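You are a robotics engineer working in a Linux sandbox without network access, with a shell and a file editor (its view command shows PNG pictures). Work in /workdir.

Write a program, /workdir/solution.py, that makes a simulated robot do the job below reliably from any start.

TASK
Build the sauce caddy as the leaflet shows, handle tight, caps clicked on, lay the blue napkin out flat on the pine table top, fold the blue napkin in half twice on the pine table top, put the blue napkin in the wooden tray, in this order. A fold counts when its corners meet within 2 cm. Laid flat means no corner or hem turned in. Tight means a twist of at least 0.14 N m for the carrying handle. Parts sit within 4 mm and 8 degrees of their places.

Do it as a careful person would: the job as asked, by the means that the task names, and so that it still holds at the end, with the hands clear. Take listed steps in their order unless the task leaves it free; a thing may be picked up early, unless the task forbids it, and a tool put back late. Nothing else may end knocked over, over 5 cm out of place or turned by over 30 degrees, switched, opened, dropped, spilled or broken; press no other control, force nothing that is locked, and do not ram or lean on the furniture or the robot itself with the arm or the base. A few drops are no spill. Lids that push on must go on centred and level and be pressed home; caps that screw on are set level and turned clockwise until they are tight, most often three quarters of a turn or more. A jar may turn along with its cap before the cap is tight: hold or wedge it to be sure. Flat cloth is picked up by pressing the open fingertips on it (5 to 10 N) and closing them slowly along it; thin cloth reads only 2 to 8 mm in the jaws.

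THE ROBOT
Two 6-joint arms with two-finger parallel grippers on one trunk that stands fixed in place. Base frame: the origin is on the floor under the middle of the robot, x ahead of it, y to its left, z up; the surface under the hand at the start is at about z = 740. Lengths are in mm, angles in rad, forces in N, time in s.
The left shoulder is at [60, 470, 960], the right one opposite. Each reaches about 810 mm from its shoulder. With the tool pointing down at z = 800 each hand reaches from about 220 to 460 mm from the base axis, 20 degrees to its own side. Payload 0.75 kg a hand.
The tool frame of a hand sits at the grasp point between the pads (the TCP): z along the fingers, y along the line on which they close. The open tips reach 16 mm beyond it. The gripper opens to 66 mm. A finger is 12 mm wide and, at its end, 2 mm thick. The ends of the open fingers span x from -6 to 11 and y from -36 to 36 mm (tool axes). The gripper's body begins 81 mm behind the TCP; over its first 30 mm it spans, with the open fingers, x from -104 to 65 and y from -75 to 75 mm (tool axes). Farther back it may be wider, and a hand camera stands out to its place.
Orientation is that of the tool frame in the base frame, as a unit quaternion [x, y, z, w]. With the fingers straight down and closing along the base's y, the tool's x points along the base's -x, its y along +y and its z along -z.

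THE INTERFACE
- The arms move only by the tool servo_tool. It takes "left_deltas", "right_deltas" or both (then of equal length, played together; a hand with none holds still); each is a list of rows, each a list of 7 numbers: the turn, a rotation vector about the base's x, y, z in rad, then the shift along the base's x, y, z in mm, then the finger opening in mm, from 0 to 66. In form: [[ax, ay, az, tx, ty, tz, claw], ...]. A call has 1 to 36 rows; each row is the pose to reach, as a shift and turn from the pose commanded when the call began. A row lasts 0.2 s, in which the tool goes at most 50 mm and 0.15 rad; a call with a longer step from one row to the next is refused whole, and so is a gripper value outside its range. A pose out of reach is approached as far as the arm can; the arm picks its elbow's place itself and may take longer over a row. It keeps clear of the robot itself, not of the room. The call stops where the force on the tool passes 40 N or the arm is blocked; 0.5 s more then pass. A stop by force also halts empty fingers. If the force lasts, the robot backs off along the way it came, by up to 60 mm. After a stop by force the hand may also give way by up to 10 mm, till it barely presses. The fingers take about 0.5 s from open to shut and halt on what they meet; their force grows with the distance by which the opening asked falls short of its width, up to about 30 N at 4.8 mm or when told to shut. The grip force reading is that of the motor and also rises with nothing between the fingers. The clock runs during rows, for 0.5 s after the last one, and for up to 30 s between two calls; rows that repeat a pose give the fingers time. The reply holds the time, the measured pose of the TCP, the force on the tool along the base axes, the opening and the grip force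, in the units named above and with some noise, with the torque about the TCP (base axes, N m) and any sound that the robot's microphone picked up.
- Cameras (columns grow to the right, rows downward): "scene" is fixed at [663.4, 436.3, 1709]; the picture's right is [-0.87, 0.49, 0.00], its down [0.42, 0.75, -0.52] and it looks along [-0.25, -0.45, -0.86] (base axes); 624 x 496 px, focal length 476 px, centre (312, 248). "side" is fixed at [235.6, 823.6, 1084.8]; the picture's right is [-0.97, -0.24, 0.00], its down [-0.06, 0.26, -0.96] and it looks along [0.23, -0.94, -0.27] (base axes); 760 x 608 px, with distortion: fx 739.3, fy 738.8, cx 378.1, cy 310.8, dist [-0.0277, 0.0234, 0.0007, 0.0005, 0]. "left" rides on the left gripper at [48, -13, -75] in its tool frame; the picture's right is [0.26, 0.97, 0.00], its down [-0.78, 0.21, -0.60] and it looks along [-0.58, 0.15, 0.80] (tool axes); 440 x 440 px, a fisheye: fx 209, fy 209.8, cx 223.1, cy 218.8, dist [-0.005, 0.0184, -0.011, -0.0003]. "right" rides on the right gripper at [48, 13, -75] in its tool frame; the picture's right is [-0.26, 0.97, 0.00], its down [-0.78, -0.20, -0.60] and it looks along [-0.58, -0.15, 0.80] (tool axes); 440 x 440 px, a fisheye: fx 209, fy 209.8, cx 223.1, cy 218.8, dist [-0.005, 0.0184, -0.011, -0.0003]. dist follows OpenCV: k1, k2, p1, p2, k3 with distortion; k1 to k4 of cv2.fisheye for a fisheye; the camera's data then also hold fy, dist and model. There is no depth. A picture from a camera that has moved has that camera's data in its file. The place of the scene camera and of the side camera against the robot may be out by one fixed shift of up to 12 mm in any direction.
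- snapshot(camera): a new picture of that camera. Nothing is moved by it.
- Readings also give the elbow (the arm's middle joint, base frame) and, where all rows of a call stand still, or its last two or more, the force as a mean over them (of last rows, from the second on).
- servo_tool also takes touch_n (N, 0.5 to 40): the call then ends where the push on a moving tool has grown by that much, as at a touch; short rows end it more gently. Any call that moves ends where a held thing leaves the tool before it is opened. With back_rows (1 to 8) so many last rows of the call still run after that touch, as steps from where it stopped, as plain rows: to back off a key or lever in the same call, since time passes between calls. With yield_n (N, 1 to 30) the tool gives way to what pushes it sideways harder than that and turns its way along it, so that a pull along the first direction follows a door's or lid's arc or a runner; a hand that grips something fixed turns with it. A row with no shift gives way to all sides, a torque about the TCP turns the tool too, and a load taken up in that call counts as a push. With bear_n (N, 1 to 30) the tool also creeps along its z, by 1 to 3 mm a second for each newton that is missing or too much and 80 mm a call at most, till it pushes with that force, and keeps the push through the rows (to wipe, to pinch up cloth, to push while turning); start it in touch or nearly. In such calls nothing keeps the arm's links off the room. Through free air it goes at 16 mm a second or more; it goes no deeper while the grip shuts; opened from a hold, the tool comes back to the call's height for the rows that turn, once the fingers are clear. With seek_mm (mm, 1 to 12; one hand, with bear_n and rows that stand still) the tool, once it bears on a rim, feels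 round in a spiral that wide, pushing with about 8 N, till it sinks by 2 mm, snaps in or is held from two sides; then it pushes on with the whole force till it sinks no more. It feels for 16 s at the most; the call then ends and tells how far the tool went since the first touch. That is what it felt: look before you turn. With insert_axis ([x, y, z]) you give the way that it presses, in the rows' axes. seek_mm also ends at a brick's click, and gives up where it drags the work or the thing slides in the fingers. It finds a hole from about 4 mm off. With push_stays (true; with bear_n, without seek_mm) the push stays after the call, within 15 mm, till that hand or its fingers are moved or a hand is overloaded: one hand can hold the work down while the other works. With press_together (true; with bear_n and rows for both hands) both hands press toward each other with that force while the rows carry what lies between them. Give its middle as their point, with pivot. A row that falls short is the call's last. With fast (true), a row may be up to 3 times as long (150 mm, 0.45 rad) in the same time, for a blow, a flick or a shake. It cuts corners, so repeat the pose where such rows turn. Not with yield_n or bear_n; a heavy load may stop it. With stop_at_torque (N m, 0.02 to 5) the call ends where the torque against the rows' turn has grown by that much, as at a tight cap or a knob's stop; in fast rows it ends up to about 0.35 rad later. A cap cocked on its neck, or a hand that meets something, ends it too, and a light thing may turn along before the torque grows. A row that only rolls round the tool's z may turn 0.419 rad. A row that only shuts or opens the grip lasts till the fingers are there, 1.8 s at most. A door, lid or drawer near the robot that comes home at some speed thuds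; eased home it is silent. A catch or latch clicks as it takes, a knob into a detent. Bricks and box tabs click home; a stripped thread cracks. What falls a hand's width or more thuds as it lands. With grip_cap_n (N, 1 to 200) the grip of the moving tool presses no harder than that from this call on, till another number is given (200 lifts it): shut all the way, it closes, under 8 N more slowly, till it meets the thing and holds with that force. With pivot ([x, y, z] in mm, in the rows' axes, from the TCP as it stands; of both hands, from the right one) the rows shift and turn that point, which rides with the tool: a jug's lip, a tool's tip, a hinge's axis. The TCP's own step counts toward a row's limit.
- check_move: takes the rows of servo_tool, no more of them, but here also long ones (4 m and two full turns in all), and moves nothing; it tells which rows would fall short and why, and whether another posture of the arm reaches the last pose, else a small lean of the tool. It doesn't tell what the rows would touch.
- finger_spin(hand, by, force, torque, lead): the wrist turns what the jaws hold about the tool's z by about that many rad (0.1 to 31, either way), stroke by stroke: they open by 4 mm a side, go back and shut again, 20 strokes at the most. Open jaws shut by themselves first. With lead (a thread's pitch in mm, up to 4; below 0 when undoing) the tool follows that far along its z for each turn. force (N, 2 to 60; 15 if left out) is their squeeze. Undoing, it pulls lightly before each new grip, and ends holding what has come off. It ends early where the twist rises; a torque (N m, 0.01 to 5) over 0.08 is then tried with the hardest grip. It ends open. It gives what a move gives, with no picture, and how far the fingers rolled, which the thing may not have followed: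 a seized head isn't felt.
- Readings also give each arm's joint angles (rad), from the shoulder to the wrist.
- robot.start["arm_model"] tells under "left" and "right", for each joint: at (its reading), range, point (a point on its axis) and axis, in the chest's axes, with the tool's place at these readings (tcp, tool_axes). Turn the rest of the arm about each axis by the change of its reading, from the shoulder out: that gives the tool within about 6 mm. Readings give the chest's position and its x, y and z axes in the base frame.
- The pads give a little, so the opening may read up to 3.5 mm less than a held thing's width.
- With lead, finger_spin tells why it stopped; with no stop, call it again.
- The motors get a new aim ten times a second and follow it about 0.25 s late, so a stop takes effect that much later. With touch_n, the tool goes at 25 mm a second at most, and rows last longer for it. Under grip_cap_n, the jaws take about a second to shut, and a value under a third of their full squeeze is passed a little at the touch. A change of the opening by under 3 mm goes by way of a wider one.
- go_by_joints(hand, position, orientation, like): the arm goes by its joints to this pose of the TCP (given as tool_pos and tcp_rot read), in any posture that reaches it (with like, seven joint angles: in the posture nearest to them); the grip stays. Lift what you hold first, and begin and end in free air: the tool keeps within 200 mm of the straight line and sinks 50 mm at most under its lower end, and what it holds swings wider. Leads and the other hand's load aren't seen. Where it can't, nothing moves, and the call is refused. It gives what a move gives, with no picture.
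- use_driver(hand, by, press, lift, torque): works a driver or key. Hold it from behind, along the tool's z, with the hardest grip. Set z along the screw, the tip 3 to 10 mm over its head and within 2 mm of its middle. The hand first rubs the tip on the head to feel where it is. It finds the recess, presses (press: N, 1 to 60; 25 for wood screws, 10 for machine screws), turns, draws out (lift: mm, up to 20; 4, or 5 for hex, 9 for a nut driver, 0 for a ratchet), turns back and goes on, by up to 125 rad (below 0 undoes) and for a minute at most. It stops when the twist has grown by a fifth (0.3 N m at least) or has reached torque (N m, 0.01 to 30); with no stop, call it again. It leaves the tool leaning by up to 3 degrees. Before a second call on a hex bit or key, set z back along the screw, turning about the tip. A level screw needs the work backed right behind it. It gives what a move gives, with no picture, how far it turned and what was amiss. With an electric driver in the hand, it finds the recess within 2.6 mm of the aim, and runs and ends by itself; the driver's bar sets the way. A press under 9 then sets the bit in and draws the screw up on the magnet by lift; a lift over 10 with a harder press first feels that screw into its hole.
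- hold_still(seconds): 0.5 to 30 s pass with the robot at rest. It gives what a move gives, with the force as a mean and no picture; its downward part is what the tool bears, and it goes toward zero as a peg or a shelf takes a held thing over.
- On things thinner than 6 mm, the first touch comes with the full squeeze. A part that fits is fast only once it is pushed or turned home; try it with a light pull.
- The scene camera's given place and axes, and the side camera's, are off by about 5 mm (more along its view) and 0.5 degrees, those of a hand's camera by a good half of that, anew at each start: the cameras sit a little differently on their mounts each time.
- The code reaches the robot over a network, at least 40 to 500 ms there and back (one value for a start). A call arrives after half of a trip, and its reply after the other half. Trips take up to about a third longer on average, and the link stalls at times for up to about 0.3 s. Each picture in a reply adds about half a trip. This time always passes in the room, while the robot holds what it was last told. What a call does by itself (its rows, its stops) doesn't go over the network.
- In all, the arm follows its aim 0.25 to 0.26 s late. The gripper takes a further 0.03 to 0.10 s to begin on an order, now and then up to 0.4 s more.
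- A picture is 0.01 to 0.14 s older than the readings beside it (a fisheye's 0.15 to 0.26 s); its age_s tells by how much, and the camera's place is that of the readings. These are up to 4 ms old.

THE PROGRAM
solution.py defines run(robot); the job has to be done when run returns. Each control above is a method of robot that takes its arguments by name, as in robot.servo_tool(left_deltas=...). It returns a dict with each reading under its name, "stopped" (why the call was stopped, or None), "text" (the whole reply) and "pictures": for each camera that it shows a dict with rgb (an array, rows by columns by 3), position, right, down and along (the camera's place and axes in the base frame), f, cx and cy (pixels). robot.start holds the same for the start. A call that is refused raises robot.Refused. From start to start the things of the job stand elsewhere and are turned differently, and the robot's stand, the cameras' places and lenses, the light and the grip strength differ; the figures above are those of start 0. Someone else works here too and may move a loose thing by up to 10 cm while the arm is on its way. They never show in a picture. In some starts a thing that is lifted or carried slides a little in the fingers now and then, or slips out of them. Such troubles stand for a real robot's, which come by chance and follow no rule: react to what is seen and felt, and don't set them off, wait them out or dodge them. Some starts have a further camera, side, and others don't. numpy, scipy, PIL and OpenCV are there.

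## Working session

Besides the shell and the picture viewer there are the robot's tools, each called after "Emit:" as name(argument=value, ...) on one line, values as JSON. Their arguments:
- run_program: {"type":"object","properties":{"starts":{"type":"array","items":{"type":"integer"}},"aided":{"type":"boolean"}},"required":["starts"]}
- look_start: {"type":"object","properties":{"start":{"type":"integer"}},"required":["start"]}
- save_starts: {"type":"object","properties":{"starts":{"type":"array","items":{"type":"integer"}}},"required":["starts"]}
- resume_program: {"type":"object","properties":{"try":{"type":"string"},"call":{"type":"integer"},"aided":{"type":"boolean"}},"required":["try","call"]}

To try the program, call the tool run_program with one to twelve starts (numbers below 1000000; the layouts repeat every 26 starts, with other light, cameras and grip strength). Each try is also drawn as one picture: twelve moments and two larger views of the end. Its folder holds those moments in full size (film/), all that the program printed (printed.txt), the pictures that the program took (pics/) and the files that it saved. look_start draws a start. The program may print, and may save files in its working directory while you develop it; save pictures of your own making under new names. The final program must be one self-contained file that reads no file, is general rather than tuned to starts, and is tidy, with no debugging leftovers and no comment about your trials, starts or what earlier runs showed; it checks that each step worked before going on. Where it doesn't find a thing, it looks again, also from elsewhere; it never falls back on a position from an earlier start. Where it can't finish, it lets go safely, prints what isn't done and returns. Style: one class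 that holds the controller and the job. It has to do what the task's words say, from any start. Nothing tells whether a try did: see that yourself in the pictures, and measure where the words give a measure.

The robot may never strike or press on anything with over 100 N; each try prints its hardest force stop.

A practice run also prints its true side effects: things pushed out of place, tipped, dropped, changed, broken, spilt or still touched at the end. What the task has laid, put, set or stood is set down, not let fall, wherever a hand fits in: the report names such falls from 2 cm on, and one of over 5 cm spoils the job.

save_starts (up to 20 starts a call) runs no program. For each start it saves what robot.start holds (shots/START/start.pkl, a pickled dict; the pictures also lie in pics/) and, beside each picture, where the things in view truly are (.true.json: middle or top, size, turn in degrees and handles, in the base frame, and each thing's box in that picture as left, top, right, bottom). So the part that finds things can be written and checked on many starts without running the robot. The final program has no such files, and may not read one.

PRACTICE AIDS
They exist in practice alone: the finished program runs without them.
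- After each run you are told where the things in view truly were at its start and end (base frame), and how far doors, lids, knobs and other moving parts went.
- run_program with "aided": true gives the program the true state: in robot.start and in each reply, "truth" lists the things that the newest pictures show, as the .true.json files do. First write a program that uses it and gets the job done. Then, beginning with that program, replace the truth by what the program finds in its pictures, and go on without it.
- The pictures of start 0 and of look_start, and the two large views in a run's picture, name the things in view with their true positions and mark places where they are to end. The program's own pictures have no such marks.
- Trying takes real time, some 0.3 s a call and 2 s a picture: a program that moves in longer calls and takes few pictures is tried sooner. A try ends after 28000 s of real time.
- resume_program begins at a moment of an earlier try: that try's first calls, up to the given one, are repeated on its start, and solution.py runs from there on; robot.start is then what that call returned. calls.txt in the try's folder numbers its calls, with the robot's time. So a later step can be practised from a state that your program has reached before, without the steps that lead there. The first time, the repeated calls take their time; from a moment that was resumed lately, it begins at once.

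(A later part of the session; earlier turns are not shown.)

```bash
cd /workdir; cat src/60_seeing.py; cat src/25_cloth.py
```

```text
    # ------------------------------------------------------------ seeing

    @staticmethod
    def camera_pose(picture):
        left, _, right = np.linalg.svd(np.transpose([picture[k] for k in ('right', 'down', 'along')]))
        return np.array(picture['position'], float), left @ right

    def look(self, name):
        """Takes a picture; the view's pose follows the calibration."""
        picture = self.call('snapshot', camera=name)['pictures'][name]
        camera, rgb = self.cameras[name], np.asarray(picture['rgb'])
        if camera.pine is None:
            camera.pine = pine_colour(rgb)
        view = Record(
            name=name, fisheye=picture.get('model') == 'fisheye',
            focal=np.array([picture['f'], picture.get('fy', picture['f'])]),
            centre=np.array([picture['cx'], picture['cy']]),
            dist=np.array(picture.get('dist', [0] * 5), float),
            smooth=cv2.GaussianBlur(rgb, (0, 0), .7), maps=colour_maps(rgb, camera.pine),
            free=np.full(rgb.shape[:2], 255, np.uint8))
        if name in HANDS:
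            joints = inverse(name, *compose(self.camera_pose(picture), invert(camera.mount)),
                             self.joints(name)[3])
            flex = unknown([.001] * 3 + [.3] * 3)
            view.unknowns = [camera.error, self.arms[name].error, flex]
            view.hand = Record(unknowns=view.unknowns[1:], gap=self.gap(name),
                               pose=lambda: displaced(self.tool(name, joints), flex.value))
            view.pose = lambda: displaced(compose(view.hand.pose(), camera.mount), camera.error.value)
        else:
            view.unknowns = [camera.error]
            view.pose = lambda: displaced(camera.mount, camera.error.value)
        self.refresh(view)
        return view

    def refresh(self, view):
        """Brings a view's pose up to date; masks the hand's own fingers and the leaflet's print."""
        view.pos, view.rot = view.pose()
        view.free[:] = 0 if view.name in HANDS else 255
        if view.name in HANDS:
            pos, rot = view.hand.pos, view.hand.rot = view.hand.pose()
            cv2.circle(view.free, view.centre.astype(int).tolist(), int(1.08 * view.focal[0]), 255, -1)
            view.free[int(view.centre[1] + .65 * view.focal[1]):] = 0
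            for piece in finger_pieces(view.hand.gap):
                blank_out(view.free, project(view, piece @ rot.T + pos), 2)
        view.open = np.minimum(view.free, 255 - view.maps['dark'])
        view.real = view.open.copy()
        leaflet = self.things['leaflet']
        if leaflet.pos is not None:
            slope = np.array([LEAFLET_LEAN, 0, LEAFLET_HEIGHT])
            face = np.array([[slope * t + (0, y * (LEAFLET_HALF + 5), 0) for y in np.linspace(-1, 1, 7)]
                             for t in np.linspace(0, 1, 5)]) @ leaflet.rot.T + leaflet.pos
            for i, k in product(range(4), range(6)):
                patch = face[i:i + 2, k:k + 2].reshape(4, 3)
                if ((patch - view.pos) @ view.rot[:, 2]).min() > 0:
                    blank_out(view.real, project(view, patch), 1)

    def add_thing(self, name, kind, colour, base=None, offset=()):
        self.things[name] = Record(name=name, kind=kind, colour=colour, pos=None, rot=np.eye(3),
                                   base=self.things.get(base), offset=np.array(offset, float),
                                   fitted=False, fall=0.)

    def scan(self, views, thing, near=None, radius=0.):
        """Searches for a standing thing, near a place or all over the table; gives score and pose."""
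        coarse = {'table': 30, 'leaflet': 16, 'tray': 12, 'caddy': 10}.get(thing.kind, 6)
        yaws = {'leaflet': np.arange(-.35, .36, .07), 'tray': np.arange(8) * np.pi / 16,
                'caddy': np.arange(8) * np.pi / 16}.get(thing.kind, [0.])
        if near is not None:
            places = grid(at_height(near, TABLE), radius, radius, coarse)
        elif thing.kind == 'table':
            places = grid((570, 0, TABLE), 150, 390, coarse)
        elif thing.kind == 'leaflet':
            places = grid(self.things['table'].pos + (80, 0, 0), 112, 496, coarse)
        else:
            places = grid(self.things['table'].pos, *BOX['table'][:2], coarse)
        if thing.kind not in ('table', 'leaflet') and self.things['leaflet'].pos is not None:
            local = (places - self.things['leaflet'].pos) @ self.things['leaflet'].rot
            places = places[(local[:, 0] < 0) | (abs(local[:, 1]) > LEAFLET_HALF)]
        _, pos, yaw = search(views, thing, places, yaws)
        score, pos, yaw = search(views, thing, grid(pos, coarse, coarse, coarse / 4),
                                 yaw + np.linspace(-.09, .09, 7) if len(yaws) > 1 else yaws)
        return score, (pos, rot_z(yaw))

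    def find_all(self, views):
        for thing in self.things.values():
            thing.score, pose = self.scan(views, thing)
            thing.pos, thing.rot = pose if thing.score > .25 or thing.kind == 'table' else (None, pose[1])
            if thing.kind == 'leaflet':
                for view in views:
                    self.refresh(view)

    def calibrate(self, views, sightings, noise):
        """Fits the arms, the cameras and the things' places to what has been seen."""
        blocks = {id(block): block for view in views for block in view.unknowns}
        places = [loosen(thing, on_table(thing))
                  for thing in self.things.values() if thing.pos is not None]
        adjust(sightings, [*blocks.values(), *places], noise)
        for view in views:
            self.refresh(view)

    def spot(self, views, radius):
        """Rough sightings of the things' middles, for as long as the cameras are far off."""
        sightings = []
        for view, thing in product(views, self.things.values()):
            if thing.pos is not None and thing.kind not in ('table', 'leaflet'):
                score, (pos, _) = self.scan([view], thing, thing.pos, radius)
                middle = UP * template(thing)[0][0, 2]
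                if score > .5:
                    sightings.append(Record(view=view, thing=thing, points=np.array([middle] * 2),
                                            pixels=project(view, pos + middle), across=np.eye(2)))
        return sightings

    @staticmethod
    def edges(view, thing, reach):
        eye = (view.pos - thing.pos) @ thing.rot
        return [trace(view, thing, edge, reach) for edge in outlines(thing, eye) if len(edge[0])]

    @staticmethod
    def finger_edges(view, reach):
        sightings = []
        for side, (outward, tip, root) in product((-1, 1), FINGER_EDGES):
            points = (np.linspace(tip, root, 24) + (0, view.hand.gap / 2, 0)) * (1, side, 1)
            tangents = np.tile(unit(points[1] - points[0]), (len(points), 1))
            normals = np.tile((0., side * outward, 0.), (len(points), 1))
            sightings.append(trace(view, view.hand, (points, tangents, normals, 'finger'), reach))
        return sightings

    def list_things(self):
        self.add_thing('table', 'table', 'pine')
        self.add_thing('leaflet', 'leaflet', 'white')
        self.add_thing('tray', 'tray', 'brown')
        self.add_thing('caddy', 'caddy', 'brown')
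        self.add_thing('handle', 'handle', 'brown', 'caddy', UP * BOX['caddy'][2])
        wells = {colour: (x * WELL_OFFSET, y * WELL_OFFSET, WELL_FLOOR) for colour, (x, y) in WELL_OF.items()}
        self.add_thing('salt', 'salt', 'white', 'caddy', wells['white'])
        for colour in SAUCES:
            self.add_thing(colour + ' bottle', 'bottle', colour, 'caddy', wells[colour])
            self.add_thing(colour + ' cap', 'cap', colour, colour + ' bottle', UP * CAP_SEAT)

    def survey(self):
        """Looks the table over, finds the things and calibrates both arms against them."""
        self.list_things()
        self.follow({hand: self.swing(hand, self.rest_pose(hand)) for hand in HANDS})
        fixed = self.overview()
        views = fixed + self.sweep()
        self.work_out(fixed, views)
        self.find_heap(views)
        self.find_plate(views)
        self.bench = self.choose_bench()

    def overview(self):
        """The fixed cameras' views, with the arms out of the way."""
        for hand in HANDS:
            self.park(hand)
        return [self.look(name) for name in self.cameras if name not in HANDS]

    def sweep(self):
        """Views from the empty hands, from all round the table."""
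        views = []
        for index in range(len(SURVEY)):
            tracks = {}
            for hand in self.empty_hands():
                mirror = np.array([1, SIDE[hand], 1, 1, SIDE[hand], SIDE[hand]])
                station = SURVEY[index if hand == 'left' else index - len(SURVEY) // 2]
                pos, spot, heading = np.split(mirror * station, [3, 5])
                tracks[hand] = self.swing(hand, (pos, aimed(at_height(spot, TABLE) - pos, heading[0])))
                self.arms[hand].gap = OPEN if index % 3 != 1 else 40.
            self.follow(tracks, rest=2)
            views += [self.look(hand) for hand in tracks]
        return views

    def locate(self, thing):
        """Searches the whole table for a thing that is not where it was."""
        views, rot = self.overview(), thing.rot if thing.kind in BOX else np.eye(3)
        for again in (True, False):
            thing.pos, thing.fall = None, 0.
            score, (thing.pos, turned) = self.scan([self.isolate(view, thing) for view in views], thing)
            thing.rot = least_turned(turned, rot)
            if score > .12:
                close = self.look_at(thing.pos, grid(thing.pos + UP * 290, 180, 180, 90))
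                if thing.kind in BOX:
                    if self.recheck(close or views, thing):
                        return
                elif self.examine(close or views, thing, 130) > .25:
                    middle = hull_points(thing).mean(0)
                    close += self.look_at(middle, middle + np.vstack([ring(120, 160, 12), ring(170, 230, 12)]))
                    if self.examine(close or views, thing, 60) > .35:
                        return
            if again:
                views = self.overview() + self.sweep()
        thing.pos = None
        raise RuntimeError(f'the {thing.name} is not to be found')

    def examine(self, views, thing, radius):
        """Finds out whether a part stands or has fallen over, and just where; gives how sure that is."""
        near, thing.pos = at_height(hull_points(thing).mean(0), TABLE), None
        masked, fits = [self.isolate(view, thing) for view in views], []
        for thing.fall, yaw in [(0., 0.), *product(FALLS[thing.kind], np.arange(20) * np.pi / 10)]:
            foot = near - rot_z(yaw)[:, 0] * np.sin(thing.fall) * PROFILE[thing.kind][-1][1] / 2
            score, place, _ = search(masked, thing, grid(foot, radius, radius, 5), [yaw])
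            thing.pos, thing.rot = resting(thing, place, yaw)
            share = self.measure(views, thing, on_table(thing), reaches=(12, 7, 4, 2)) if score > 0 else 0
            fits.append((.7 * share + .3 * score + .05 * (not thing.fall), thing.pos, thing.rot, thing.fall))
        sureness, thing.pos, thing.rot, thing.fall = max(fits, key=lambda fit: fit[0])
        return sureness

    def work_out(self, fixed, views):
        def fingers(reach):
            return [s for view in views[len(fixed):] for s in self.finger_edges(view, reach)]

        for reach in (22, 14, 8, 4):
            self.calibrate(views, fingers(reach), reach)
        for evidence, radius, noise in ((fixed, 96, 6.), (views, 36, 3.)):
            self.find_all(evidence)
            self.calibrate(views, self.spot(views, radius) + fingers(4), noise)
        for reaches in ((8, 6, 4), (5, 3, 2, 2)):
            self.find_all(views)
            marks = [thing for thing in self.things.values()
                     if thing.pos is not None and thing.kind not in ('leaflet', 'salt', 'handle')]
            for reach in reaches:
                found = [s for view, thing in product(views, marks) for s in self.edges(view, thing, reach)]
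                self.calibrate(views, found + fingers(reach), .4 * reach)
        self.find_all(views)
        for thing in self.things.values():
            if thing.pos is not None and thing.kind != 'leaflet':
                self.measure(views, thing, on_table(thing))

    def measure(self, views, thing, sigma, frame=None, reaches=(8, 5, 3, 2, 2)):
        """Fits a thing, with all that is fitted to it, to its edges; gives the share found in place."""
        change, parts = loosen(thing, sigma, frame), {thing.name: thing}
        for part in self.things.values():
            if part.fitted and part.base.name in parts:
                parts[part.name] = part
                part.unknowns = [change]
                part.pose = lambda part=part: compose(part.base.pose(), (part.offset, np.eye(3)))
                part.pos, part.rot = part.pose()
        sights = [(self.isolate(view, part), part) for view, part in product(views, parts.values())]
        for reach in reaches:
            sightings = [s for view, part in sights for s in self.edges(view, part, reach)]
            adjust(sightings, [change], .5 * reach)
        found = sum((abs(misfit(s)) < 1.2).sum() for s in sightings)
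        return found / (sum(s.expected for s in sightings) + 5)

    def isolate(self, view, thing):
        """A copy of the view in which things that hide this one, or look like it, are masked."""
        view = Record(**{**vars(view), 'free': view.free.copy()})
        for other in self.things.values():
            if other is thing or other.pos is None or other.kind in ('table', 'leaflet'):
                continue
            hull = hull_points(other)
            alike = other.colour == thing.colour and thing.kind != 'handle'
            hides = other.kind in PROFILE and (
                thing.pos is None or thing.kind not in PROFILE or other.pos[2] > thing.pos[2] + 60
                or (hull[:, 2].max() > thing.pos[2]
                    and norm((other.pos - view.pos)[:2]) < norm((thing.pos - view.pos)[:2])))
            if (alike or hides) and ((hull - view.pos) @ view.rot[:, 2]).min() > 0:
                blank_out(view.free, project(view, hull), 2)
        view.open, view.real = np.minimum(view.open, view.free), np.minimum(view.real, view.free)
        return view

    def recheck(self, views, thing):
        """Measures a thing on the table anew, even if it was moved; tells whether it is seen."""
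        pos, rot = thing.pos, thing.rot
        fits = [(.4, pos, rot), (self.measure(views, thing, on_table(thing)) + .1, thing.pos, thing.rot)]
        if fits[1][0] < .6 and not thing.fall:
            thing.pos = None
            score, (thing.pos, turned) = self.scan([self.isolate(view, thing) for view in views],
                                                   thing, pos, 130)
            thing.rot = least_turned(turned, rot)
            if score > .25:
                fits.append((self.measure(views, thing, on_table(thing)), thing.pos, thing.rot))
        share, thing.pos, thing.rot = max(fits, key=lambda fit: fit[0])
        self.follow_up()
        return share > .4

    def find_heap(self, views):
        """The space that the napkin fills, as points."""
        table = self.things['table']
        points = np.vstack([grid(table.pos + UP * z, *BOX['table'][:2], 10) for z in range(2, 70, 12)])
        blue, seen = np.zeros((2, len(points)))
        for view in views:
            pixels = project(view, points)
            visible = sample(view.real, pixels)
            blue += visible * sample(view.maps['blue'], pixels)
            seen += visible
        self.heap = points[blue > .8 * seen + .3]
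        self.napkin = self.heap.mean(0) if len(self.heap) else table.pos


# ---------------------------------------------------------------- the napkin's shape

def cloth_at(views, points):
    """Which points look like cloth in all the views that can tell."""
    cloth = bare = 0
    for view in views:
        pixels = project(view, points)
        weight = sample(view.real, pixels) * view.focal[0] / norm(points - view.pos)
        cloth += weight * sample(view.maps['cloth'], pixels)
        bare += weight * sample(view.maps['bare'], pixels)
    return cloth > len(views) * bare + .1


def cloth_outline(views, centre, half_x, half_y, step):
    """The largest patch of cloth on a level, as points 1 mm apart that run anticlockwise."""
    points = grid(centre, half_x, half_y, step).reshape(-1, int(2 * half_x / step) + 1, 3)
    mask = cv2.morphologyEx(cloth_at(views, points).astype(np.uint8), cv2.MORPH_OPEN, np.ones((3, 3)))
    contours, _ = cv2.findContours(mask, cv2.RETR_EXTERNAL, cv2.CHAIN_APPROX_NONE)
    contour = max(contours, key=cv2.contourArea, default=None)
    if contour is None or cv2.contourArea(contour) * step ** 2 < 600:
        return None
    edge = gaussian_filter1d(points[contour[::-1, 0, 1], contour[::-1, 0, 0]], 1, axis=0, mode='wrap')
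    run = np.cumsum(norm(edge - np.roll(edge, 1, 0)))
    return np.transpose([np.interp(np.arange(run[-1]), run, axis, period=run[-1]) for axis in edge.T])


def area(outline):
    return np.cross(outline, np.roll(outline, -1, 0))[:, 2].sum() / 2


def edge_line(run):
    """A point on the straight line through a run of points, and its direction along the run."""
    dx, dy, x, y = cv2.fitLine(run[:, :2].astype(np.float32), cv2.DIST_HUBER, 0, .01, .01).ravel()
    direction = np.array([dx, dy, 0.])
    return np.array([x, y, run[0, 2]]), direction * np.sign((run[-1] - run[0]) @ direction)


def crossing(line, other):
    return line[0] + line[1] * (np.cross(other[0] - line[0], other[1])[2]
                                / (np.cross(line[1], other[1])[2] + 1e-9))


def corners_of(outline):
    """The outline's salient corners, anticlockwise."""
    ahead, behind = np.roll(outline, -24, 0) - outline, np.roll(outline, 24, 0) - outline
    angles = (bearing(behind.T) - bearing(ahead.T)) % (2 * np.pi)
    corners = []
    for index in np.flatnonzero((angles < 2.6) & (angles == minimum_filter1d(angles, 41, mode='wrap'))):
        first, second = [edge_line(outline[(index + sign * np.arange(8, 45)) % len(outline)])
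                         for sign in (1, -1)]
        pos = crossing(first, second)
        blunt = norm(outline[index] - pos)
        angle = (bearing(second[1]) - bearing(first[1])) % (2 * np.pi)
        corners.append(Record(index=index, pos=pos if blunt < 7 else outline[index], angle=angle,
                              inward=rot_z(angle / 2) @ first[1], blunt=blunt))
    return corners


def quadrangle(outline):
    """Where the four straight sides that fit an outline meet, anticlockwise."""
    box = cv2.boxPoints(cv2.minAreaRect(outline[:, :2].astype(np.float32)))
    ends = sorted(norm(outline[:, :2] - corner).argmin() for corner in box)
    sides = [edge_line(outline[np.linspace(a, b, 60)[6:-6].astype(int) % len(outline)])
             for a, b in zip(ends, [*ends[1:], ends[0] + len(outline)])]
    return np.array([crossing(sides[k - 1], sides[k]) for k in range(4)])


def cloth_corner(pos, facing, side):
    """A corner whose frame's x points out over its hem, and whose flank is on the left (1) or right (-1)."""
    return Record(name='corner', kind='corner', colour='cloth', side=side, pos=pos, rot=rot_z(bearing(facing)))


def facings_of(corners):
    return unit(np.cross(np.roll(corners, -1, 0) - corners, UP))


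def corner_of(corners, hem, flank):
    """The corner between the sides that face these two ways."""
    facings = facings_of(corners)
    k = (facings @ hem).argmax()
    side = int(np.cross(hem, flank)[2])
    return cloth_corner(corners[(k + (side > 0)) % 4], facings[k], side)


def inside(corner, from_hem, from_flank):
    return at_height(corner.pos - corner.rot @ (from_hem, corner.side * from_flank, 0), TABLE)


def inward_of(corner):
    return unit(inside(corner, 1, 1) - inside(corner, 0, 0))


def sides_of(corners):
    return norm(np.roll(corners, -1, 0) - corners)


def flaw(outline, width, length):
    """By how much an outline misses a rectangle of this size: in a side, a diagonal or a corner."""
    corners = quadrangle(outline)
    diagonals = norm(corners[:2] - corners[2:])
    return max(*abs(np.sort(sides_of(corners)) - (width, width, length, length)),
               abs(diagonals[0] - diagonals[1]) / 2, *chamfers(outline))


def chamfers(outline):
    """How far a four-sided outline falls short of each of its corners."""
    return norm(outline[:, None] - quadrangle(outline)).min(0)


def unevenness(outline):
    """How much of a corner or hem is missing from the outline of the flat napkin."""
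    return max(*chamfers(outline), *abs(sides_of(quadrangle(outline)) - FLAT) / 2,
               .85 * (FLAT - area(outline) / FLAT))


def rumples(views, corners):
    """How dark the lines of shadow within a four-sided cloth are; a part that has fallen back casts them."""
    points = grid(at_height(corners.mean(0), TABLE + 6), 170, 170, 1).reshape(341, 341, 3)
    inner = ((points[..., None, :] - corners) * facings_of(corners)).sum(-1).max(-1) < -22
    darkest = 0.
    for view in views:
        pixels = project(view, points)
        light = cv2.GaussianBlur(np.log(sample(view.smooth, pixels)[..., 1:].sum(-1) + .03), (0, 0), 1)
        lines = cv2.morphologyEx(light, cv2.MORPH_BLACKHAT, cv2.getStructuringElement(cv2.MORPH_ELLIPSE, (17, 17)))
        cloth = cv2.erode(sample(view.real, pixels) * sample(view.maps['blue'], pixels), np.ones((13, 13))) > .5
        darkest = max(darkest, np.sort(lines * (cloth & inner), None)[-60])
    return darkest


def likely_hems(outline, crease):
    """Pairs of corners with a long, straight edge between them, the most like a hem first.

    Edges along the crease, the line by which the cloth was last held, count for less.
    """
    pairs = []
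    for a, b in permutations(corners_of(outline), 2):
        length = norm(b.pos - a.pos)
        run = np.roll(outline, -a.index, 0)[:(b.index - a.index) % len(outline)]
        bulge = (run - a.pos) @ np.cross(unit(b.pos - a.pos), UP)
        score = min(length, 290) / 100 - max(length - 315, 0) / 15 - bulge.max() / 30 + bulge.min() / 80
        for corner in (a, b):
            score -= max(corner.angle - 1.6, .3 * (1.4 - corner.angle), 0) + min(corner.blunt, 10) / 30
        if max(abs(a.pos[0] - crease), abs(b.pos[0] - crease)) < 60:
            score -= 2
        if length > 165 and score > 0:
            pairs.append(Record(score=score, ends=(a, b)))
    return sorted(pairs, key=lambda pair: -pair.score)


def nip_spot(tip, inward, across, depth, width):
    """Where and how to pin the cloth with one finger and sweep its tip up against it with the other."""
    return Record(tip=tip, inward=inward, depth=depth, pos=tip + inward * depth, across=across, width=width,
                  strict=4, upright=2., anchor=across, dip=.03, roll=.006, spin=0., force=8, layers=1)


def dip_of(spot, rot):
    """By what angle the tool's outer finger is lower than its inner one."""
    return rot[2, 1] * np.sign(rot[:, 1] @ spot.across)


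def corner_spot(corner, other=None):
    """The nip for a corner, at best nearly square to the hem that leads to another."""
    across = corner.inward
    if other is not None:
        normal = unit(np.cross(UP, other.pos - corner.pos))
        across = unit(across + normal * (normal @ across) * 1.4)
    return nip_spot(corner.pos, corner.inward, across, P['depth'], 30.)


def press_spot(pos):
    """Where to set the shut fingers on the cloth."""
    return Record(pos=pos, across=FAR, width=1., strict=0, upright=1.5, anchor=np.zeros(3), dip=0., spin=0.)


def stroke_spot(corner, depth, dip=None):
    """Where to set the shut fingers behind a corner, and how far to open them."""
    spot = press_spot(at_height(corner.pos, TABLE) + inward_of(corner) * depth)
    spot.across, spot.stroke, spot.strict = inward_of(corner), min(depth + 10, OPEN), 4
    spot.dip = dip or -.0007 * depth
    return spot


def hem_spot(corner):
    """Where to set the shut fingers to stroke a whole hem out that has fallen back."""
    spot = stroke_spot(corner, 90)
    spot.pos, spot.across = inside(corner, 88, 24), -corner.rot[:, 0]
    return spot


def fold_spot(corner, bite):
    """The nip that takes a corner, this far along its diagonal, to turn it over."""
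    spot = nip_spot(corner.pos, inward_of(corner), inward_of(corner), (bite - 6) / 2, bite + 6.)
    spot.dip, spot.roll, spot.spin = .025, .001, -corner.side * P['spin']
    return spot


def layers_spot(corner):
    """The nip that takes two loose corners, one lying on the other."""
    spot = fold_spot(corner, P['bite2'])
    spot.dip, spot.roll, spot.force, spot.upright, spot.layers = P['dip2'], P['roll2'], P['force2'], 5., 2
    return spot


def bearing_down(force):
    return dict(bear_n=force, insert_axis=[0, 0, -1])


P = dict(lean=.88, slack=(3, -2), slack2=(-3, -5), drop=15, dip2=.035, roll2=.0015, force2=10, depth=12., drift=.65, spin=1.2, bite2=44, bite3=45, high=62, beyond=22)
```

```bash
cd /workdir; grep -n "BUILT" runs/097_start72/log.txt; awk '/BUILT/{f=1} f' runs/097_start72/log.txt | cut -c1-220 | head -90; cd dev; python3 f2.py 97; python3 ov.py 97
```

```text
257:315 t657 BUILT
315 t657 BUILT
315 t657 > free_hands ()
315 t657 > give_up_hold ()
320 t671   measure tray [ 423.5 -124.3  740. ] d [ 0.2 -0.7  0. ] axis [ 0. -0.] share 0.67 [T [420.0, -124.0] z[740.0, 762.0] tilt 0 yaw -78.0]
320 t671 NAP view [[385, 62, 741], [402, -56, 750], [362, 97, 783], [408, 145, 741]] open 15 827.0 [('20', 59)]
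320 t671    area 96 [(408, -44, 41, 9), (457, 89, 92, 3), (402, 142, 79, 0), (342, 44, 96, 4), (371, -4, 178, 51)]
320 t671 > shift_tray ()
320 t671 > hover ({right:rec})
323 t681 = hover True gaps 65.5 0.0
324 t683   settle 1 [-0.2 -0.7 -0.5] [ 0.3 -0.2  0.2]
327 t691 > look_at ([430.0, -400.0, 740.0],arr)
329 t694 = look_at (right) gaps 65.5 65.8
330 t694   measure tray [ 439.5 -402.6  740. ] d [ 9.5 -2.6 -0. ] axis [ 0. -0.] share 0.32 [T [431.0, -384.0] z[740.0, 762.0] tilt 0 yaw -77.0]
330 t694   measure tray [ 435.2 -384.1  740. ] d [-2.8  4.9 -0. ] axis [ 0. -0.] share 0.73 [T [431.0, -384.0] z[740.0, 762.0] tilt 0 yaw -77.0]
330 t694 FLAW 218.45391263748633 [158.  59. 123. 100.] [4. 0. 7. 2.] 0.10274077448060723
330 t694 > take_by_tip (arr)
330 t694 > take ({right:rec})
330 t694 > hover ({right:rec})
332 t700 = hover True gaps 65.5 29.9
333 t700 AIM right [  2.3 -24.3   0. ] -24.3 dip 0.03 30.0 12.0
333 t700 > pinch ({right:rec})
334 t702   settle 1 [-0.5  0.8 -3.9] [-0.7  0.4  0.1]
337 t707 LANDED {'right': [3.2, 4.6, 1.6, 0.031]}
338 t710 SHUT {'right': [5.7, 19.5, 2.2, 0.207]}
339 t711 = pinch True gaps 65.5 7.4
339 t711 NIP [(0.006, 30.0, True)]
339 t711 = take True gaps 65.5 7.4
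339 t711 > trail (right)
343 t726 = trail True gaps 65.5 2.7
345 t731 > give_up_hold ()
349 t736   measure tray [ 435.2 -384.1  740. ] d [0. 0. 0.] axis [ 0. -0.] share 0.00 [T [399.0, -91.0] z[740.0, 762.0] tilt 0 yaw -31.0]
349 t736 NAP view [[290, -31, 741], [327, -82, 746], [368, -272, 898], [296, -115, 854]] open 16 984.0 [('10', 63)]
349 t736    area 71 [(307, -161, 24, 35), (326, -86, 120, 11), (329, -58, 113, 5), (262, -39, 56, 16)]
353 t739   measure tray [ 425.4 -386.9  740. ] d [-9.8 -2.8  0. ] axis [ 0. -0.] share 0.01 [T [416.0, -138.0] z[740.0, 762.0] tilt 0 yaw -14.0]
353 t739 NAP view [[297, -122, 741], [346, -147, 746], [304, -364, 898], [266, -206, 846]] open 17 985.0 [('10', 55)]
353 t739    area 76 [(304, -305, 11, 17), (323, -200, 23, 7), (300, -128, 79, 4), (244, -129, 81, 4)]
353 t739 FLAW 228.55284982179998 [ 87.  92.  53. 193.] [ 1.  8.  2. 15.] 0.06458923400653334
353 t739 PAIR 0.74 [[245.0, -130.0], [304.0, -306.0]] inf
353 t739 PAIR 0.03 [[304.0, -306.0], [300.0, -128.0]] inf
353 t739 > take_by_tip (arr)
353 t739 > take ({right:rec})
353 t739 > hover ({right:rec})
356 t751 = hover True gaps 65.5 30.1
357 t751 AIM right [-10.    0.6   0. ] -8.2 dip 0.03 30.0 12.0
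357 t751 > pinch ({right:rec})
358 t753   settle 1 [-1.3 -0.2  1.9] [-0.1  0.1  0. ]
359 t754   < servo_tool {'bear_n': 8}  ["right hand out of reach, approached as far as the arm can: row 2 (row 2: the arm would meet the robot's body; short by 0.0 mm and 0.0 rad)"]
360 t755   < servo_tool {'bear_n': 8}  ["right hand out of reach, approached as far as the arm can: row 1 (row 1: the arm would meet the robot's body; short by 0.0 mm and 0.0 rad)"]
361 t756   < servo_tool {'bear_n': 8}  ["right hand out of reach, approached as far as the arm can: row 1 (row 1: the arm would meet the robot's body; short by 0.0 mm and 0.0 rad)"]
361 t756 LANDED {'right': [-1.2, -0.0, 4.3, 0.029]}
362 t757   < servo_tool {'bear_n': 8}  ["right hand out of reach, approached as far as the arm can: row 1 (row 1: the arm would meet the robot's body; short by 2.0 mm and 0.017 rad)"]
363 t758   < servo_tool {'bear_n': 8}  ["right hand out of reach, approached as far as the arm can: row 1 (row 1: the arm would meet the robot's body; short by 2.0 mm and 0.017 rad)"]
364 t758   < servo_tool {'bear_n': 8}  ["right hand out of reach, approached as far as the arm can: row 1 (row 1: the arm would meet the robot's body; short by 2.0 mm and 0.017 rad)"]
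365 t759   < servo_tool {'bear_n': 8}  ["right hand out of reach, approached as far as the arm can: row 1 (row 1: the arm would meet the robot's body; short by 2.0 mm and 0.017 rad)"]
365 t759 SHUT {'right': [-1.3, -0.0, 4.2, 0.029]}
366 t761 = pinch True gaps 65.5 2.9
366 t761 NIP [(0.006, 30.0, True)]
366 t761 = take True gaps 65.5 2.9
366 t761 > trail (right)
370 t777 = trail True gaps 65.5 2.2
372 t782 > give_up_hold ()
376 t786   measure tray [ 435.2 -384.1  740. ] d [0. 0. 0.] axis [ 0. -0.] share 0.00 [T [440.0, -59.0] z[740.0, 762.0] tilt 0 yaw -20.0]
376 t786 NAP view [[334, 23, 742], [385, -36, 746], [372, -258, 889], [365, -94, 860]] open 19 987.0 []
376 t786    area 63 [(380, -169, 15, 23), (385, -15, 117, 1), (338, 14, 30, 10)]
376 t786 FLAW 233.88334208099815 [154.  59. 202.   5.] [ 9.  1.  1. 15.] 0.04445181880511801
376 t786 PAIR 0.23 [[338.0, 14.0], [380.0, -169.0]] 1.6725968552863222
376 t786 > take_by_tip (arr)
376 t786 > take ({right:rec})
376 t786 > hover ({right:rec})
379 t797 = hover True gaps 65.5 29.8
380 t797 AIM right [-11.4  14.1   0. ] -18.1 dip 0.03 30.0 12.0
380 t797 > pinch ({right:rec})
384 t805   settle 4 [-8.2  5.5 -4.5] [0.2 0.2 0.9]
387 t809 LANDED {'right': [-9.8, 3.0, 1.9, 0.029]}
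388 t812 SHUT {'right': [-5.2, -5.6, 2.6, 0.205]}
389 t814 = pinch True gaps 65.5 2.0
389 t814 NIP [(0.006, 30.0, True)]
389 t814 = take True gaps 65.5 2.0
389 t814 > trail (right)
393 t828 = trail True gaps 65.5 2.1
395 t844 > give_up_hold ()
399 t848   measure tray [ 435.2 -384.1  740. ] d [0. 0. 0.] axis [ 0. -0.] share 0.00 [T [450.0, -11.0] z[740.0, 762.0] tilt 0 yaw -8.0]
399 t848 NAP view [[281, -16, 741], [385, -31, 746], [364, -257, 892], [341, -88, 867]] open 19 984.0 []
399 t848    area 45 [(299, -97, 24, 23), (329, -31, 85, 4), (283, -18, 55, 8)]
399 t848 FLAW 239.59783140283 [ 9. 70. 51. 92.] [5. 0. 5. 7.] 0.022863748033753434
399 t848 > take_by_tip (arr)
399 t848 > take ({right:rec})
399 t848 > hover ({right:rec})
402 t860 = hover True gaps 65.5 29.8
403 t860 AIM right [  8.7 -22.    0. ] -22.1 dip 0.03 30.0 12.0
== 097_start57 fold_along
   view  (0,0,1) (-5,-7,6) (288,16,2) (288,20,1) 
       AIM left [2.2 0.6 0. ] -1.9        LANDED[2.1, -2.7, -1.0, 0.039]       SHUT[-1.9, -16.1, -0.3, 0.096]
   shut  (15,2,1) (12,-4,6) (282,-12,18) (271,-5,14) | (274,-8,2) (295,-94,4) g6.2 2.1
   lying (15,2,1) (12,-4,6) (271,-16,49) (263,-14,42) | (263,-12,33) (283,-101,5) g6.2 2.1
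   up    (15,2,1) (12,-4,6) (143,-17,126) (230,-64,15) | (139,-23,107) (156,-110,115) g6.0 1.7
   up    (15,2,1) (12,-4,6) (95,-24,118) (182,-55,16) | (101,-23,101) (107,-115,107) g6.1 1.7
   down  (16,3,1) (12,-3,6) (32,-28,36) (154,-51,16) | (40,-27,19) (48,-114,19) g6.4 1.7
   open  (16,3,1) (12,-3,6) (34,-23,35) (153,-47,16) | (48,-28,25) (54,-116,23) g34.1 34.2
   wiped (16,4,1) (12,-3,5) (18,-15,16) (153,-47,16) | (74,91,122) (81,-231,123) g34.1 34.2
   off   (17,4,1) (14,-2,5) (14,-9,15) (153,-44,15) | (25,-6,82) (25,-727,308) g62.3 34.2
   view  (17,4,1) (14,-2,5) (14,-9,15) (153,-44,15) 
   brushed (14,-1,1) (11,-7,5) (12,-13,15) (132,-94,8) | (60,-20,81) (26,-724,306) g65.9 65.7
   mended (15,-1,1) (12,-7,5) (12,-13,16) (131,-88,8) | (23,-5,80) (25,-724,306) g61.9 65.7
   view  (15,-1,1) (12,-7,5) (12,-13,16) (131,-88,8) 
   brushed (12,-4,1) (9,-9,5) (9,-15,16) (123,-97,8) | (58,-19,80) (25,-725,304) g66.0 65.6
   mended (12,-5,1) (9,-11,5) (9,-17,16) (124,-93,8) | (20,-8,80) (25,-725,304) g62.0 65.6
   view  (12,-5,1) (9,-11,5) (9,-17,16) (124,-93,8) 
   view  (12,-5,1) (9,-11,5) (9,-17,16) (124,-93,8) 
       AIM left [ 1.1 -2.2  0. ] 2.4        LANDED[3.8, -4.8, 1.2, 0.03]       SHUT[14.7, -22.2, 1.2, 0.199]
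   view  (59,-210,1) (216,-100,1) (112,128,11) (125,-62,1) 
       AIM left [0.5 5.2 0. ] -4.8    view  (10,-246,1) (300,-236,4) (280,35,23) (5,44,7) 
   view  (10,-246,1) (302,-240,1) (285,44,17) (5,43,7) 
== 097_start57 fold_along
   view  (6,10,1) (5,12,9) (299,9,3) (300,10,2) 
       AIM left [ 2.8 -0.3  0. ] -1.8        LANDED[2.5, -1.5, -0.5, 0.042]       SHUT[-4.1, -14.4, -0.4, 0.107]
   shut  (20,9,1) (20,10,9) (280,-14,9) (278,-12,8) | (284,-16,2) (293,-103,4) g2.3 2.9
   lying (20,9,1) (19,10,9) (266,-16,38) (265,-14,37) | (270,-18,30) (282,-111,7) g2.1 1.9
   up    (20,9,1) (19,10,9) (146,-9,112) (145,-7,111) | (148,-17,109) (156,-108,115) g2.1 1.8
   up    (20,9,1) (18,10,9) (103,-8,105) (103,-6,104) | (105,-15,102) (107,-109,105) g2.1 1.8
   down  (19,10,1) (18,11,9) (40,-11,21) (42,-9,20) | (42,-17,17) (48,-109,19) g2.1 1.8
   open  (19,10,1) (18,11,10) (40,-2,22) (36,2,19) | (49,-15,23) (53,-109,23) g34.5 33.3
   wiped (19,11,1) (18,11,9) (33,2,11) (32,6,6) | (77,101,123) (83,-225,122) g34.5 33.3
   off   (21,11,1) (19,11,8) (25,11,12) (29,13,10) | (28,2,83) (26,-725,308) g61.7 33.3
== 097_start59 fold_along
   view  (0,0,1) (1,12,8) (288,8,7) (291,7,1) 
       AIM left [ 2.4 -0.4  0. ] -1.3        LANDED[2.8, -1.0, 0.2, 0.037]       SHUT[-2.8, -16.0, 0.5, 0.101]
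   shut  (15,-5,1) (17,7,8) (270,-14,25) (271,-18,11) | (269,-23,3) (289,-102,6) g2.2 1.7
   lying (15,-5,1) (17,7,8) (258,-19,56) (258,-22,42) | (256,-27,34) (281,-105,7) g2.2 1.7
   up    (12,-5,1) (13,7,8) (130,-9,125) (137,-17,114) | (137,-24,109) (147,-109,106) g2.2 1.6
   up    (11,-5,1) (13,7,8) (88,-8,118) (94,-17,107) | (91,-24,102) (97,-105,112) g2.2 1.6
   down  (8,-6,1) (9,7,8) (29,-8,37) (34,-18,28) | (32,-26,21) (33,-104,15) g2.2 1.6
   open  (7,-7,1) (8,5,8) (29,-3,30) (28,-9,23) | (37,-23,24) (42,-102,18) g34.4 34.2
   wiped (5,-10,1) (5,-1,5) (10,-13,11) (20,-15,9) | (65,95,122) (68,-220,122) g34.4 34.2
   off   (5,-10,1) (5,0,3) (9,-8,9) (15,-7,8) | (14,-4,82) (11,-730,305) g62.5 34.2
== 097_start63 fold_along
   view  (0,0,1) (-3,-14,11) (280,10,2) (288,13,1) 
       AIM left [1.4 3.7 0. ] -3.8        LANDED[7.0, -4.8, -0.6, 0.033]       SHUT[2.4, -21.7, -0.2, 0.102]
   shut  (15,-1,1) (11,-15,10) (269,-17,4) (272,-21,1) | (279,-24,2) (293,-107,5) g1.9 2.0
   lying (15,0,1) (11,-14,10) (254,-18,19) (257,-21,15) | (265,-25,16) (281,-113,6) g1.9 2.0
   up    (10,-2,1) (3,-16,10) (135,-12,105) (139,-17,104) | (142,-18,105) (155,-118,110) g1.4 1.5
   up    (9,-2,1) (1,-16,10) (92,-19,101) (94,-24,100) | (96,-29,102) (106,-116,107) g1.4 1.5
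   down  (7,-2,1) (-2,-16,8) (27,-22,15) (26,-28,13) | (28,-32,14) (42,-119,15) g1.4 1.5
   open  (6,-4,1) (-3,-18,8) (21,-16,21) (42,-13,28) | (30,-32,14) (48,-117,17) g34.5 33.5
   wiped (-13,-51,1) (-21,-66,6) (-5,-59,15) (-7,-56,15) | (63,83,121) (75,-236,122) g34.5 33.6
   off   (-17,-49,1) (-24,-63,5) (-10,-57,15) (-12,-53,14) | (10,-12,72) (27,-738,305) g62.2 33.6
   brushed (-16,-55,1) (-23,-69,5) (-12,-61,15) (-14,-56,13) | (30,-58,83) (26,-738,305) g66.0 66.1
   mended (-17,-58,1) (-24,-72,5) (-19,-62,15) (-19,-56,12) | (-11,-56,81) (25,-738,305) g62.2 66.1
== 097_start64 fold_along
   view  (0,0,1) (3,-5,18) (290,-6,11) (291,-5,1) 
       AIM left [2.  2.5 0. ] -3.1        LANDED[1.6, -1.6, 0.1, 0.037]       SHUT[-5.2, -17.2, 0.4, 0.098]
   shut  (14,4,1) (19,-1,18) (275,-38,29) (273,-37,1) | (273,-36,2) (277,-125,4) g2.3 3.3
   lying (14,4,1) (19,0,17) (263,-40,58) (260,-38,29) | (260,-38,31) (267,-128,8) g2.3 1.8
   up    (15,5,1) (20,1,18) (129,-28,131) (143,-36,107) | (142,-35,109) (146,-124,113) g2.3 2.2
   up    (15,5,1) (21,1,18) (82,-23,119) (98,-35,99) | (97,-33,100) (97,-124,104) g2.3 2.2
   down  (15,5,1) (21,-1,19) (24,-13,37) (39,-28,19) | (39,-26,20) (30,-112,19) g2.3 2.2
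   open  (15,5,1) (19,3,15) (18,-3,31) (47,-22,22) | (44,-23,24) (34,-114,22) g34.6 34.2
   wiped (15,5,1) (16,6,7) (9,3,7) (37,-18,20) | (71,94,122) (63,-230,121) g34.6 34.2
   off   (16,6,1) (17,8,5) (9,6,5) (20,1,15) | (22,-2,83) (16,-741,308) g61.7 34.2
== 097_start65 fold_along
   view  (0,0,7) (-5,-6,17) (285,-1,8) (287,-1,1) 
       AIM left [0.9 0.1 0. ] -0.7        LANDED[2.1, -0.3, -0.9, 0.039]       SHUT[-5.0, -13.0, -0.3, 0.103]
   shut  (13,-1,7) (10,-7,17) (271,-27,21) (269,-28,1) | (277,-28,2) (293,-114,5) g1.6 3.3
   lying (13,0,7) (9,-7,17) (261,-30,53) (275,-12,13) | (267,-30,33) (283,-121,5) g1.6 2.3
   open  (13,0,7) (9,-6,17) (269,-16,10) (277,-6,0) | (263,-29,4) (282,-121,5) g40.3 2.3
   wiped (13,0,7) (9,-6,17) (278,-13,10) (281,-5,3) | (299,6,11) (282,-121,6) g40.3 2.3
       AIM left [-5.2 -4.   0. ] 6.5        LANDED[1.3, 0.7, -0.4, 0.049]       SHUT[-10.3, -16.5, -0.1, 0.122]
   shut  (12,0,7) (8,-6,17) (264,-39,28) (260,-40,10) | (264,-37,2) (281,-120,8) g2.1 2.3
   lying (12,1,7) (8,-6,17) (255,-43,65) (251,-44,46) | (255,-41,38) (281,-120,8) g2.1 2.3
   up    (12,1,7) (8,-5,17) (128,-28,126) (135,-35,110) | (142,-36,102) (157,-117,108) g2.1 2.3
   up    (13,2,7) (9,-5,17) (81,-28,116) (90,-36,101) | (100,-35,94) (108,-115,106) g2.1 2.3
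   down  (12,-1,7) (8,-7,17) (23,-29,41) (31,-38,27) | (43,-37,21) (39,-116,15) g2.0 2.3
   open  (12,-1,7) (8,-7,17) (23,-28,35) (28,-34,23) | (48,-37,26) (47,-115,17) g33.5 34.0
   wiped (11,-1,5) (7,-4,12) (9,-15,9) (21,-25,11) | (77,80,123) (74,-233,123) g33.5 34.0
   off   (12,1,5) (7,-1,11) (9,-12,11) (16,-18,9) | (23,-14,87) (20,-739,306) g61.7 34.0
== 097_start69 fold_along
   view  (0,0,1) (-8,2,8) (284,0,9) (290,6,1) 
       AIM left [2.2 3.6 0. ] -4.1        LANDED[1.1, 0.8, 0.2, 0.035]       SHUT[-6.3, -16.0, 0.9, 0.107]
   shut  (15,0,1) (9,2,7) (263,-17,19) (269,-22,12) | (265,-25,3) (278,-116,5) g1.9 2.0
   lying (15,0,1) (9,2,7) (254,-18,50) (260,-23,42) | (255,-25,34) (268,-119,11) g1.9 1.8
   up    (14,0,1) (7,1,7) (128,-14,120) (136,-22,119) | (135,-28,112) (144,-118,114) g2.0 1.7
   up    (14,0,1) (7,1,7) (87,-10,109) (90,-22,108) | (89,-27,101) (96,-120,106) g2.0 1.7
   down  (13,0,1) (6,1,7) (29,-10,26) (29,-22,24) | (30,-27,17) (32,-117,18) g2.0 1.7
   open  (13,-1,1) (6,1,7) (19,-9,28) (22,-20,28) | (37,-28,24) (39,-115,25) g34.2 34.0
   wiped (13,0,1) (6,1,4) (12,-3,5) (15,-8,10) | (65,90,123) (65,-235,121) g34.2 34.0
   off   (14,1,1) (6,2,2) (9,-1,3) (10,1,10) | (13,-10,82) (9,-735,309) g61.9 34.0
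   brushed (10,3,1) (3,3,2) (6,1,3) (7,3,9) | (53,-20,84) (9,-736,309) g65.9 66.0
   mended (11,2,1) (4,3,1) (7,1,3) (8,3,9) | (16,-8,82) (9,-736,309) g62.4 66.0
== 097_start73 fold_along
   view  (0,0,1) (3,-2,5) (287,3,16) (283,-3,0) 
       AIM left [-1.  -0.9  0. ] 1.4        LANDED[2.3, 0.1, -1.1, 0.034]       SHUT[-5.0, -14.7, -0.7, 0.096]
   shut  (15,-1,1) (17,-3,5) (269,-20,31) (273,-24,4) | (273,-26,1) (284,-114,5) g2.0 3.1
   lying (14,0,1) (16,-2,5) (258,-23,62) (260,-26,35) | (260,-28,32) (272,-118,7) g2.3 1.9
   up    (15,0,1) (18,-2,5) (126,-15,131) (141,-28,112) | (141,-32,111) (147,-120,117) g2.3 1.9
   up    (15,0,1) (18,-2,5) (79,-12,120) (94,-28,102) | (94,-30,101) (98,-120,105) g2.2 1.9
   down  (14,0,1) (16,-2,4) (22,-8,35) (35,-27,19) | (35,-29,17) (38,-119,18) g2.4 1.9
   open  (14,0,1) (17,-2,5) (15,-3,31) (35,-26,19) | (40,-28,22) (44,-120,23) g34.2 33.6
   wiped (14,0,1) (17,-1,2) (7,2,4) (29,-24,13) | (70,88,122) (72,-236,121) g34.2 33.6
   off   (16,3,1) (18,2,2) (8,5,1) (18,-7,17) | (24,-10,82) (14,-742,309) g61.8 33.6
== 097_start78 fold_along
   view  (0,0,1) (2,3,6) (294,-6,6) (287,0,1) 
       AIM left [ 1.  -0.3  0. ] -0.5        LANDED[0.3, -0.8, -1.1, 0.035]       SHUT[-5.2, -16.1, -0.6, 0.099]
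   shut  (16,4,1) (19,7,6) (277,-36,10) (272,-31,9) | (274,-36,1) (290,-118,6) g1.8 3.6
   lying (15,4,1) (17,7,7) (265,-39,40) (260,-34,39) | (261,-39,32) (276,-122,7) g1.8 2.1
   up    (14,4,1) (16,6,7) (142,-30,116) (140,-26,111) | (142,-33,108) (151,-119,107) g1.8 2.1
   up    (14,4,1) (16,7,7) (97,-30,106) (99,-23,102) | (100,-32,99) (104,-115,106) g1.8 2.1
   down  (14,4,1) (16,6,6) (37,-22,25) (41,-17,21) | (41,-25,18) (40,-107,16) g1.8 2.1
   open  (15,6,1) (17,8,6) (33,-16,33) (56,-7,31) | (48,-24,23) (49,-105,21) g33.6 33.8
   wiped (14,7,1) (17,9,1) (12,1,11) (17,8,21) | (73,93,121) (75,-225,123) g33.6 34.7
   off   (16,8,1) (19,10,2) (8,13,8) (16,22,14) | (22,-4,83) (18,-740,305) g61.9 34.7
   brushed (16,7,1) (19,9,2) (8,13,8) (15,22,14) | (49,-4,82) (18,-741,306) g66.3 65.4
   mended (11,13,1) (14,15,2) (1,23,4) (9,30,10) | (12,11,70) (17,-741,306) g62.2 65.4
   brushed (12,11,1) (15,12,2) (1,21,4) (9,27,11) | (42,0,80) (15,-739,305) g65.2 65.9
   mended (14,11,1) (17,13,2) (3,22,4) (11,28,10) | (7,18,83) (14,-739,305) g61.7 65.9
       AIM left [2.8 6.3 0. ] -3.1        LANDED[0.9, -1.1, 0.5, 0.029]       SHUT[14.3, -14.6, 0.5, 0.203]
       AIM left [ 4.9 -2.4  0. ] -4.1        AIM left [-12.1   2.5   0. ] 10.9        LANDED[0.9, -0.2, 0.3, 0.049]       SHUT[-11.5, -3.0, 1.0, 0.072]
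       AIM left [-1.   0.3  0. ] -1.0        LANDED[1.9, -2.2, 0.3, 0.033]       SHUT[15.9, 3.7, 0.8, 0.216]
       AIM left [  1.4 -10.3   0. ] -5.0        LANDED[2.1, -4.1, 0.4, 0.027]       SHUT[5.0, 5.2, 0.7, 0.191]
   open  (40,-3,8) (311,3,29) (278,-270,8) (42,-290,6) | (291,6,3) (287,-276,6) g39.6 40.0
   wiped (40,-3,8) (321,7,1) (315,-268,10) (42,-290,6) | (334,3,5) (333,-279,6) g39.6 40.3
   view  (40,-3,8) (321,7,1) (315,-268,10) (42,-290,6) 
   view  (-6,-24,8) (277,-14,1) (270,-290,10) (-8,-307,4) 
   view  (6,-29,8) (295,-10,1) (299,-299,5) (8,-308,4) 
== 097_start78 fold_along
   view  (287,-13,2) (286,11,7) (0,5,6) (-4,-19,1) 
       AIM left [0.2 1.  0. ] -0.9        LANDED[1.8, -2.1, -0.8, 0.037]       SHUT[-3.2, -17.1, -0.4, 0.095]
   shut  (288,-23,6) (267,-17,7) (17,7,6) (12,-18,1) | (271,-26,2) (283,-125,6) g1.8 1.7
   lying (290,-25,8) (253,-20,37) (17,7,6) (12,-17,1) | (258,-29,31) (272,-129,6) g1.8 1.7
   open  (289,-24,8) (263,-2,9) (16,8,6) (11,-17,1) | (255,-27,4) (271,-130,6) g40.0 1.7
   wiped (290,-24,8) (268,0,3) (16,8,6) (11,-17,1) | (293,9,12) (270,-130,7) g40.0 1.7
       AIM left [-8.7 -6.5  0. ] 10.8        LANDED[0.5, -0.4, -0.4, 0.047]       SHUT[-11.2, -19.6, -0.7, 0.121]
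   shut  (282,-40,0) (250,-32,1) (15,13,6) (10,-12,1) | (253,-37,1) (268,-128,7) g2.1 1.7
   lying (280,-35,8) (241,-33,35) (15,13,6) (10,-12,1) | (244,-39,36) (268,-128,7) g2.1 1.7
   open  (286,-36,8) (240,-26,2) (15,13,6) (10,-12,1) | (241,-38,6) (268,-128,8) g40.3 1.7
   wiped (288,-35,8) (244,-24,1) (15,13,6) (10,-12,1) | (279,-3,11) (268,-129,8) g40.3 1.7
       AIM left [ -1.7 -27.9   0. ] 20.9        LANDED[4.8, -3.2, -0.8, 0.026]       SHUT[-7.2, -20.7, -0.3, 0.112]
   shut  (262,-72,11) (250,-42,5) (23,17,6) (17,-8,1) | (253,-68,2) (269,-129,9) g2.6 1.7
   lying (248,-76,44) (236,-46,38) (23,17,6) (17,-7,1) | (239,-73,35) (269,-129,9) g2.4 1.7
   open  (256,-59,12) (240,-29,2) (24,17,6) (17,-7,1) | (234,-69,3) (269,-129,10) g40.0 1.7
   wiped (266,-54,1) (241,-21,1) (23,18,6) (16,-7,1) | (273,-34,11) (269,-129,10) g40.0 1.7
       AIM left [-14.5   3.7   0. ] 7.6        LANDED[5.1, -4.2, -0.1, 0.045]       SHUT[-10.7, -26.9, -0.3, 0.144]
   shut  (253,-81,1) (225,-48,0) (24,17,6) (16,-7,1) | (233,-73,2) (269,-129,10) g3.0 1.7
   lying (239,-70,8) (210,-41,16) (24,17,6) (16,-7,1) | (220,-65,17) (268,-128,10) g3.0 1.7
   open  (240,-73,1) (209,-42,1) (29,15,6) (18,-9,1) | (223,-75,5) (276,-135,14) g39.3 1.7
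   wiped (245,-68,1) (217,-32,1) (27,15,6) (18,-10,1) | (260,-36,11) (275,-133,14) g40.3 1.7
   view  (245,-68,1) (217,-32,1) (27,15,6) (18,-10,1) 
57:  built@606 20% T 33% S 54% S 99% h 97% h 97%
     across@826#372 e8 [6.8 0.03]
     along@922#421 e8 ly0.00 e145 [6.7 0.31] mend e145 [7.2 0.42] mend e142 [7.2 0.43] e142 
   shake T 37% S 96% h 96% h 97%
     across@1359#626 e2 [5.6 0.03]
     along@1444#669 e2 ly0.10 e10 [6.1 0.12]
     into_tray@1567#730 e10 [5.1 0] end@1632 real 2265
58:  SLIP SLIP end@806 real 673
59:  SLIP SLIP built@659 19% T 42% 42% S 78% S 99% h 97% h 99%
     across@882#419 e13 [10.1 0.05]
     along@961#460 e12 ly0.00 e12 [10.9 0.15]
     into_tray@1073#521 e18 [13.3 0] end@1132 real 1429
63:  built@569 21% T 38% S 51% S 48% T 40% S 88% h 88% h 92% S 97% h 97% h 97%
     across@1037#497 e14 [6.4 0.06]
     along@1117#541 e14 ly0.00 e15 [9.5 0.23] mend e16 [13.4 0.03]
     into_tray@1291#633 e19 [12.1 0] end@1348 real 1883
64:  built@548 19% T SLIP 26% S 68% S 65% S 96% h 98% h 98%
     across@884#425 e6 [6.4 0.04]
     along@966#467 e5 ly0.00 e12 [6.5 0.13]
     into_tray@1078#525 e14 [12.9 0] end@1141 real 1742
65:  built@577 18% T 33% S 77% S 96% h 97% h 97%
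     across@810#367 e7 [5.7 0.02]
     along@894#408 e7 ly0.94 ly0.00 e19 [7.2 0.08]
     into_tray@1045#486 e26 [23.6 0] end@1104 real 1440
66:  built@636 19% T 34% S 59% S 96% h 94% h 95%
     across@908#367 e8 [19.9 0.5] mend e8 [15.5 0.42] mend e11 [11.9 0.19] e11 S 51% S 54% S 97% h 97% h 98%
     across@1374#557 SLIP e18 [11.5 0.47] mend e19 [10.1 0.29] mend e20 [9.8 0.22] end@1613 real 2112
68:  built@624 20% T 37% 37% S 52% S 52% T 47% SLIP S 53% S SLIP 98% h 98% h 98% S 89% h 89% h 88% S 98% h 98% h 99%
     across@1321#576 e68 [17.6 0.24] mend e25 [16.0 0.55] mend e28 [14.7 0.58] end@1522 real 2044
69:  built@558 20% T 46% S 73% S 97% h 98% h 98%
     across@779#390 e8 [5.0 0.03]
     along@854#434 e8 ly0.00 e8 [8.1 0.16] mend e7 [7.3 0.04]
     into_tray@1018#523 e5 [6.3 0] end@1072 real 1385
72:  built@657 15% T 16% 17% T 19% T 19% T 23% T 34% S 42% T 37% T 29% S 59% S 55% h 55% h 55% h 55% S 55% h 55% h 55% S 17% T 36% S 36% S 36% S end@1739 real 2688
73:  built@648 21% T 44% S 78% SLIP S 94% h 94% h 95% S 99% h 99% h 99%
     across@1020#448 SLIP e11 [7.2 0.03]
     along@1122#500 e7 ly0.10 e15 [5.7 0.08]
     into_tray@1246#558 e18 [10.7 0] end@1307 real 1689
78:  built@554 22% T 41% S 94% h 96% h 98%
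     across@733#366 e9 [6.3 0.03]
     along@809#409 e9 ly0.19 e14 [18.5 0.06] mend e17 [23.0 0.06] mend e17 [24.7 0.06] e17 
   shake T 33% SLIP S 43% S 83% S 95% h 94% h 97%
     across@1353#667 e37 [21.8 0.4] mend e44 [21.5 0.46] mend e24 [5.6 0.06]
     along@1515#758 e24 ly0.49 ly0.53 ly0.56 ly0.43 e234 [42.4 0.3] end@1686 real 2494
```

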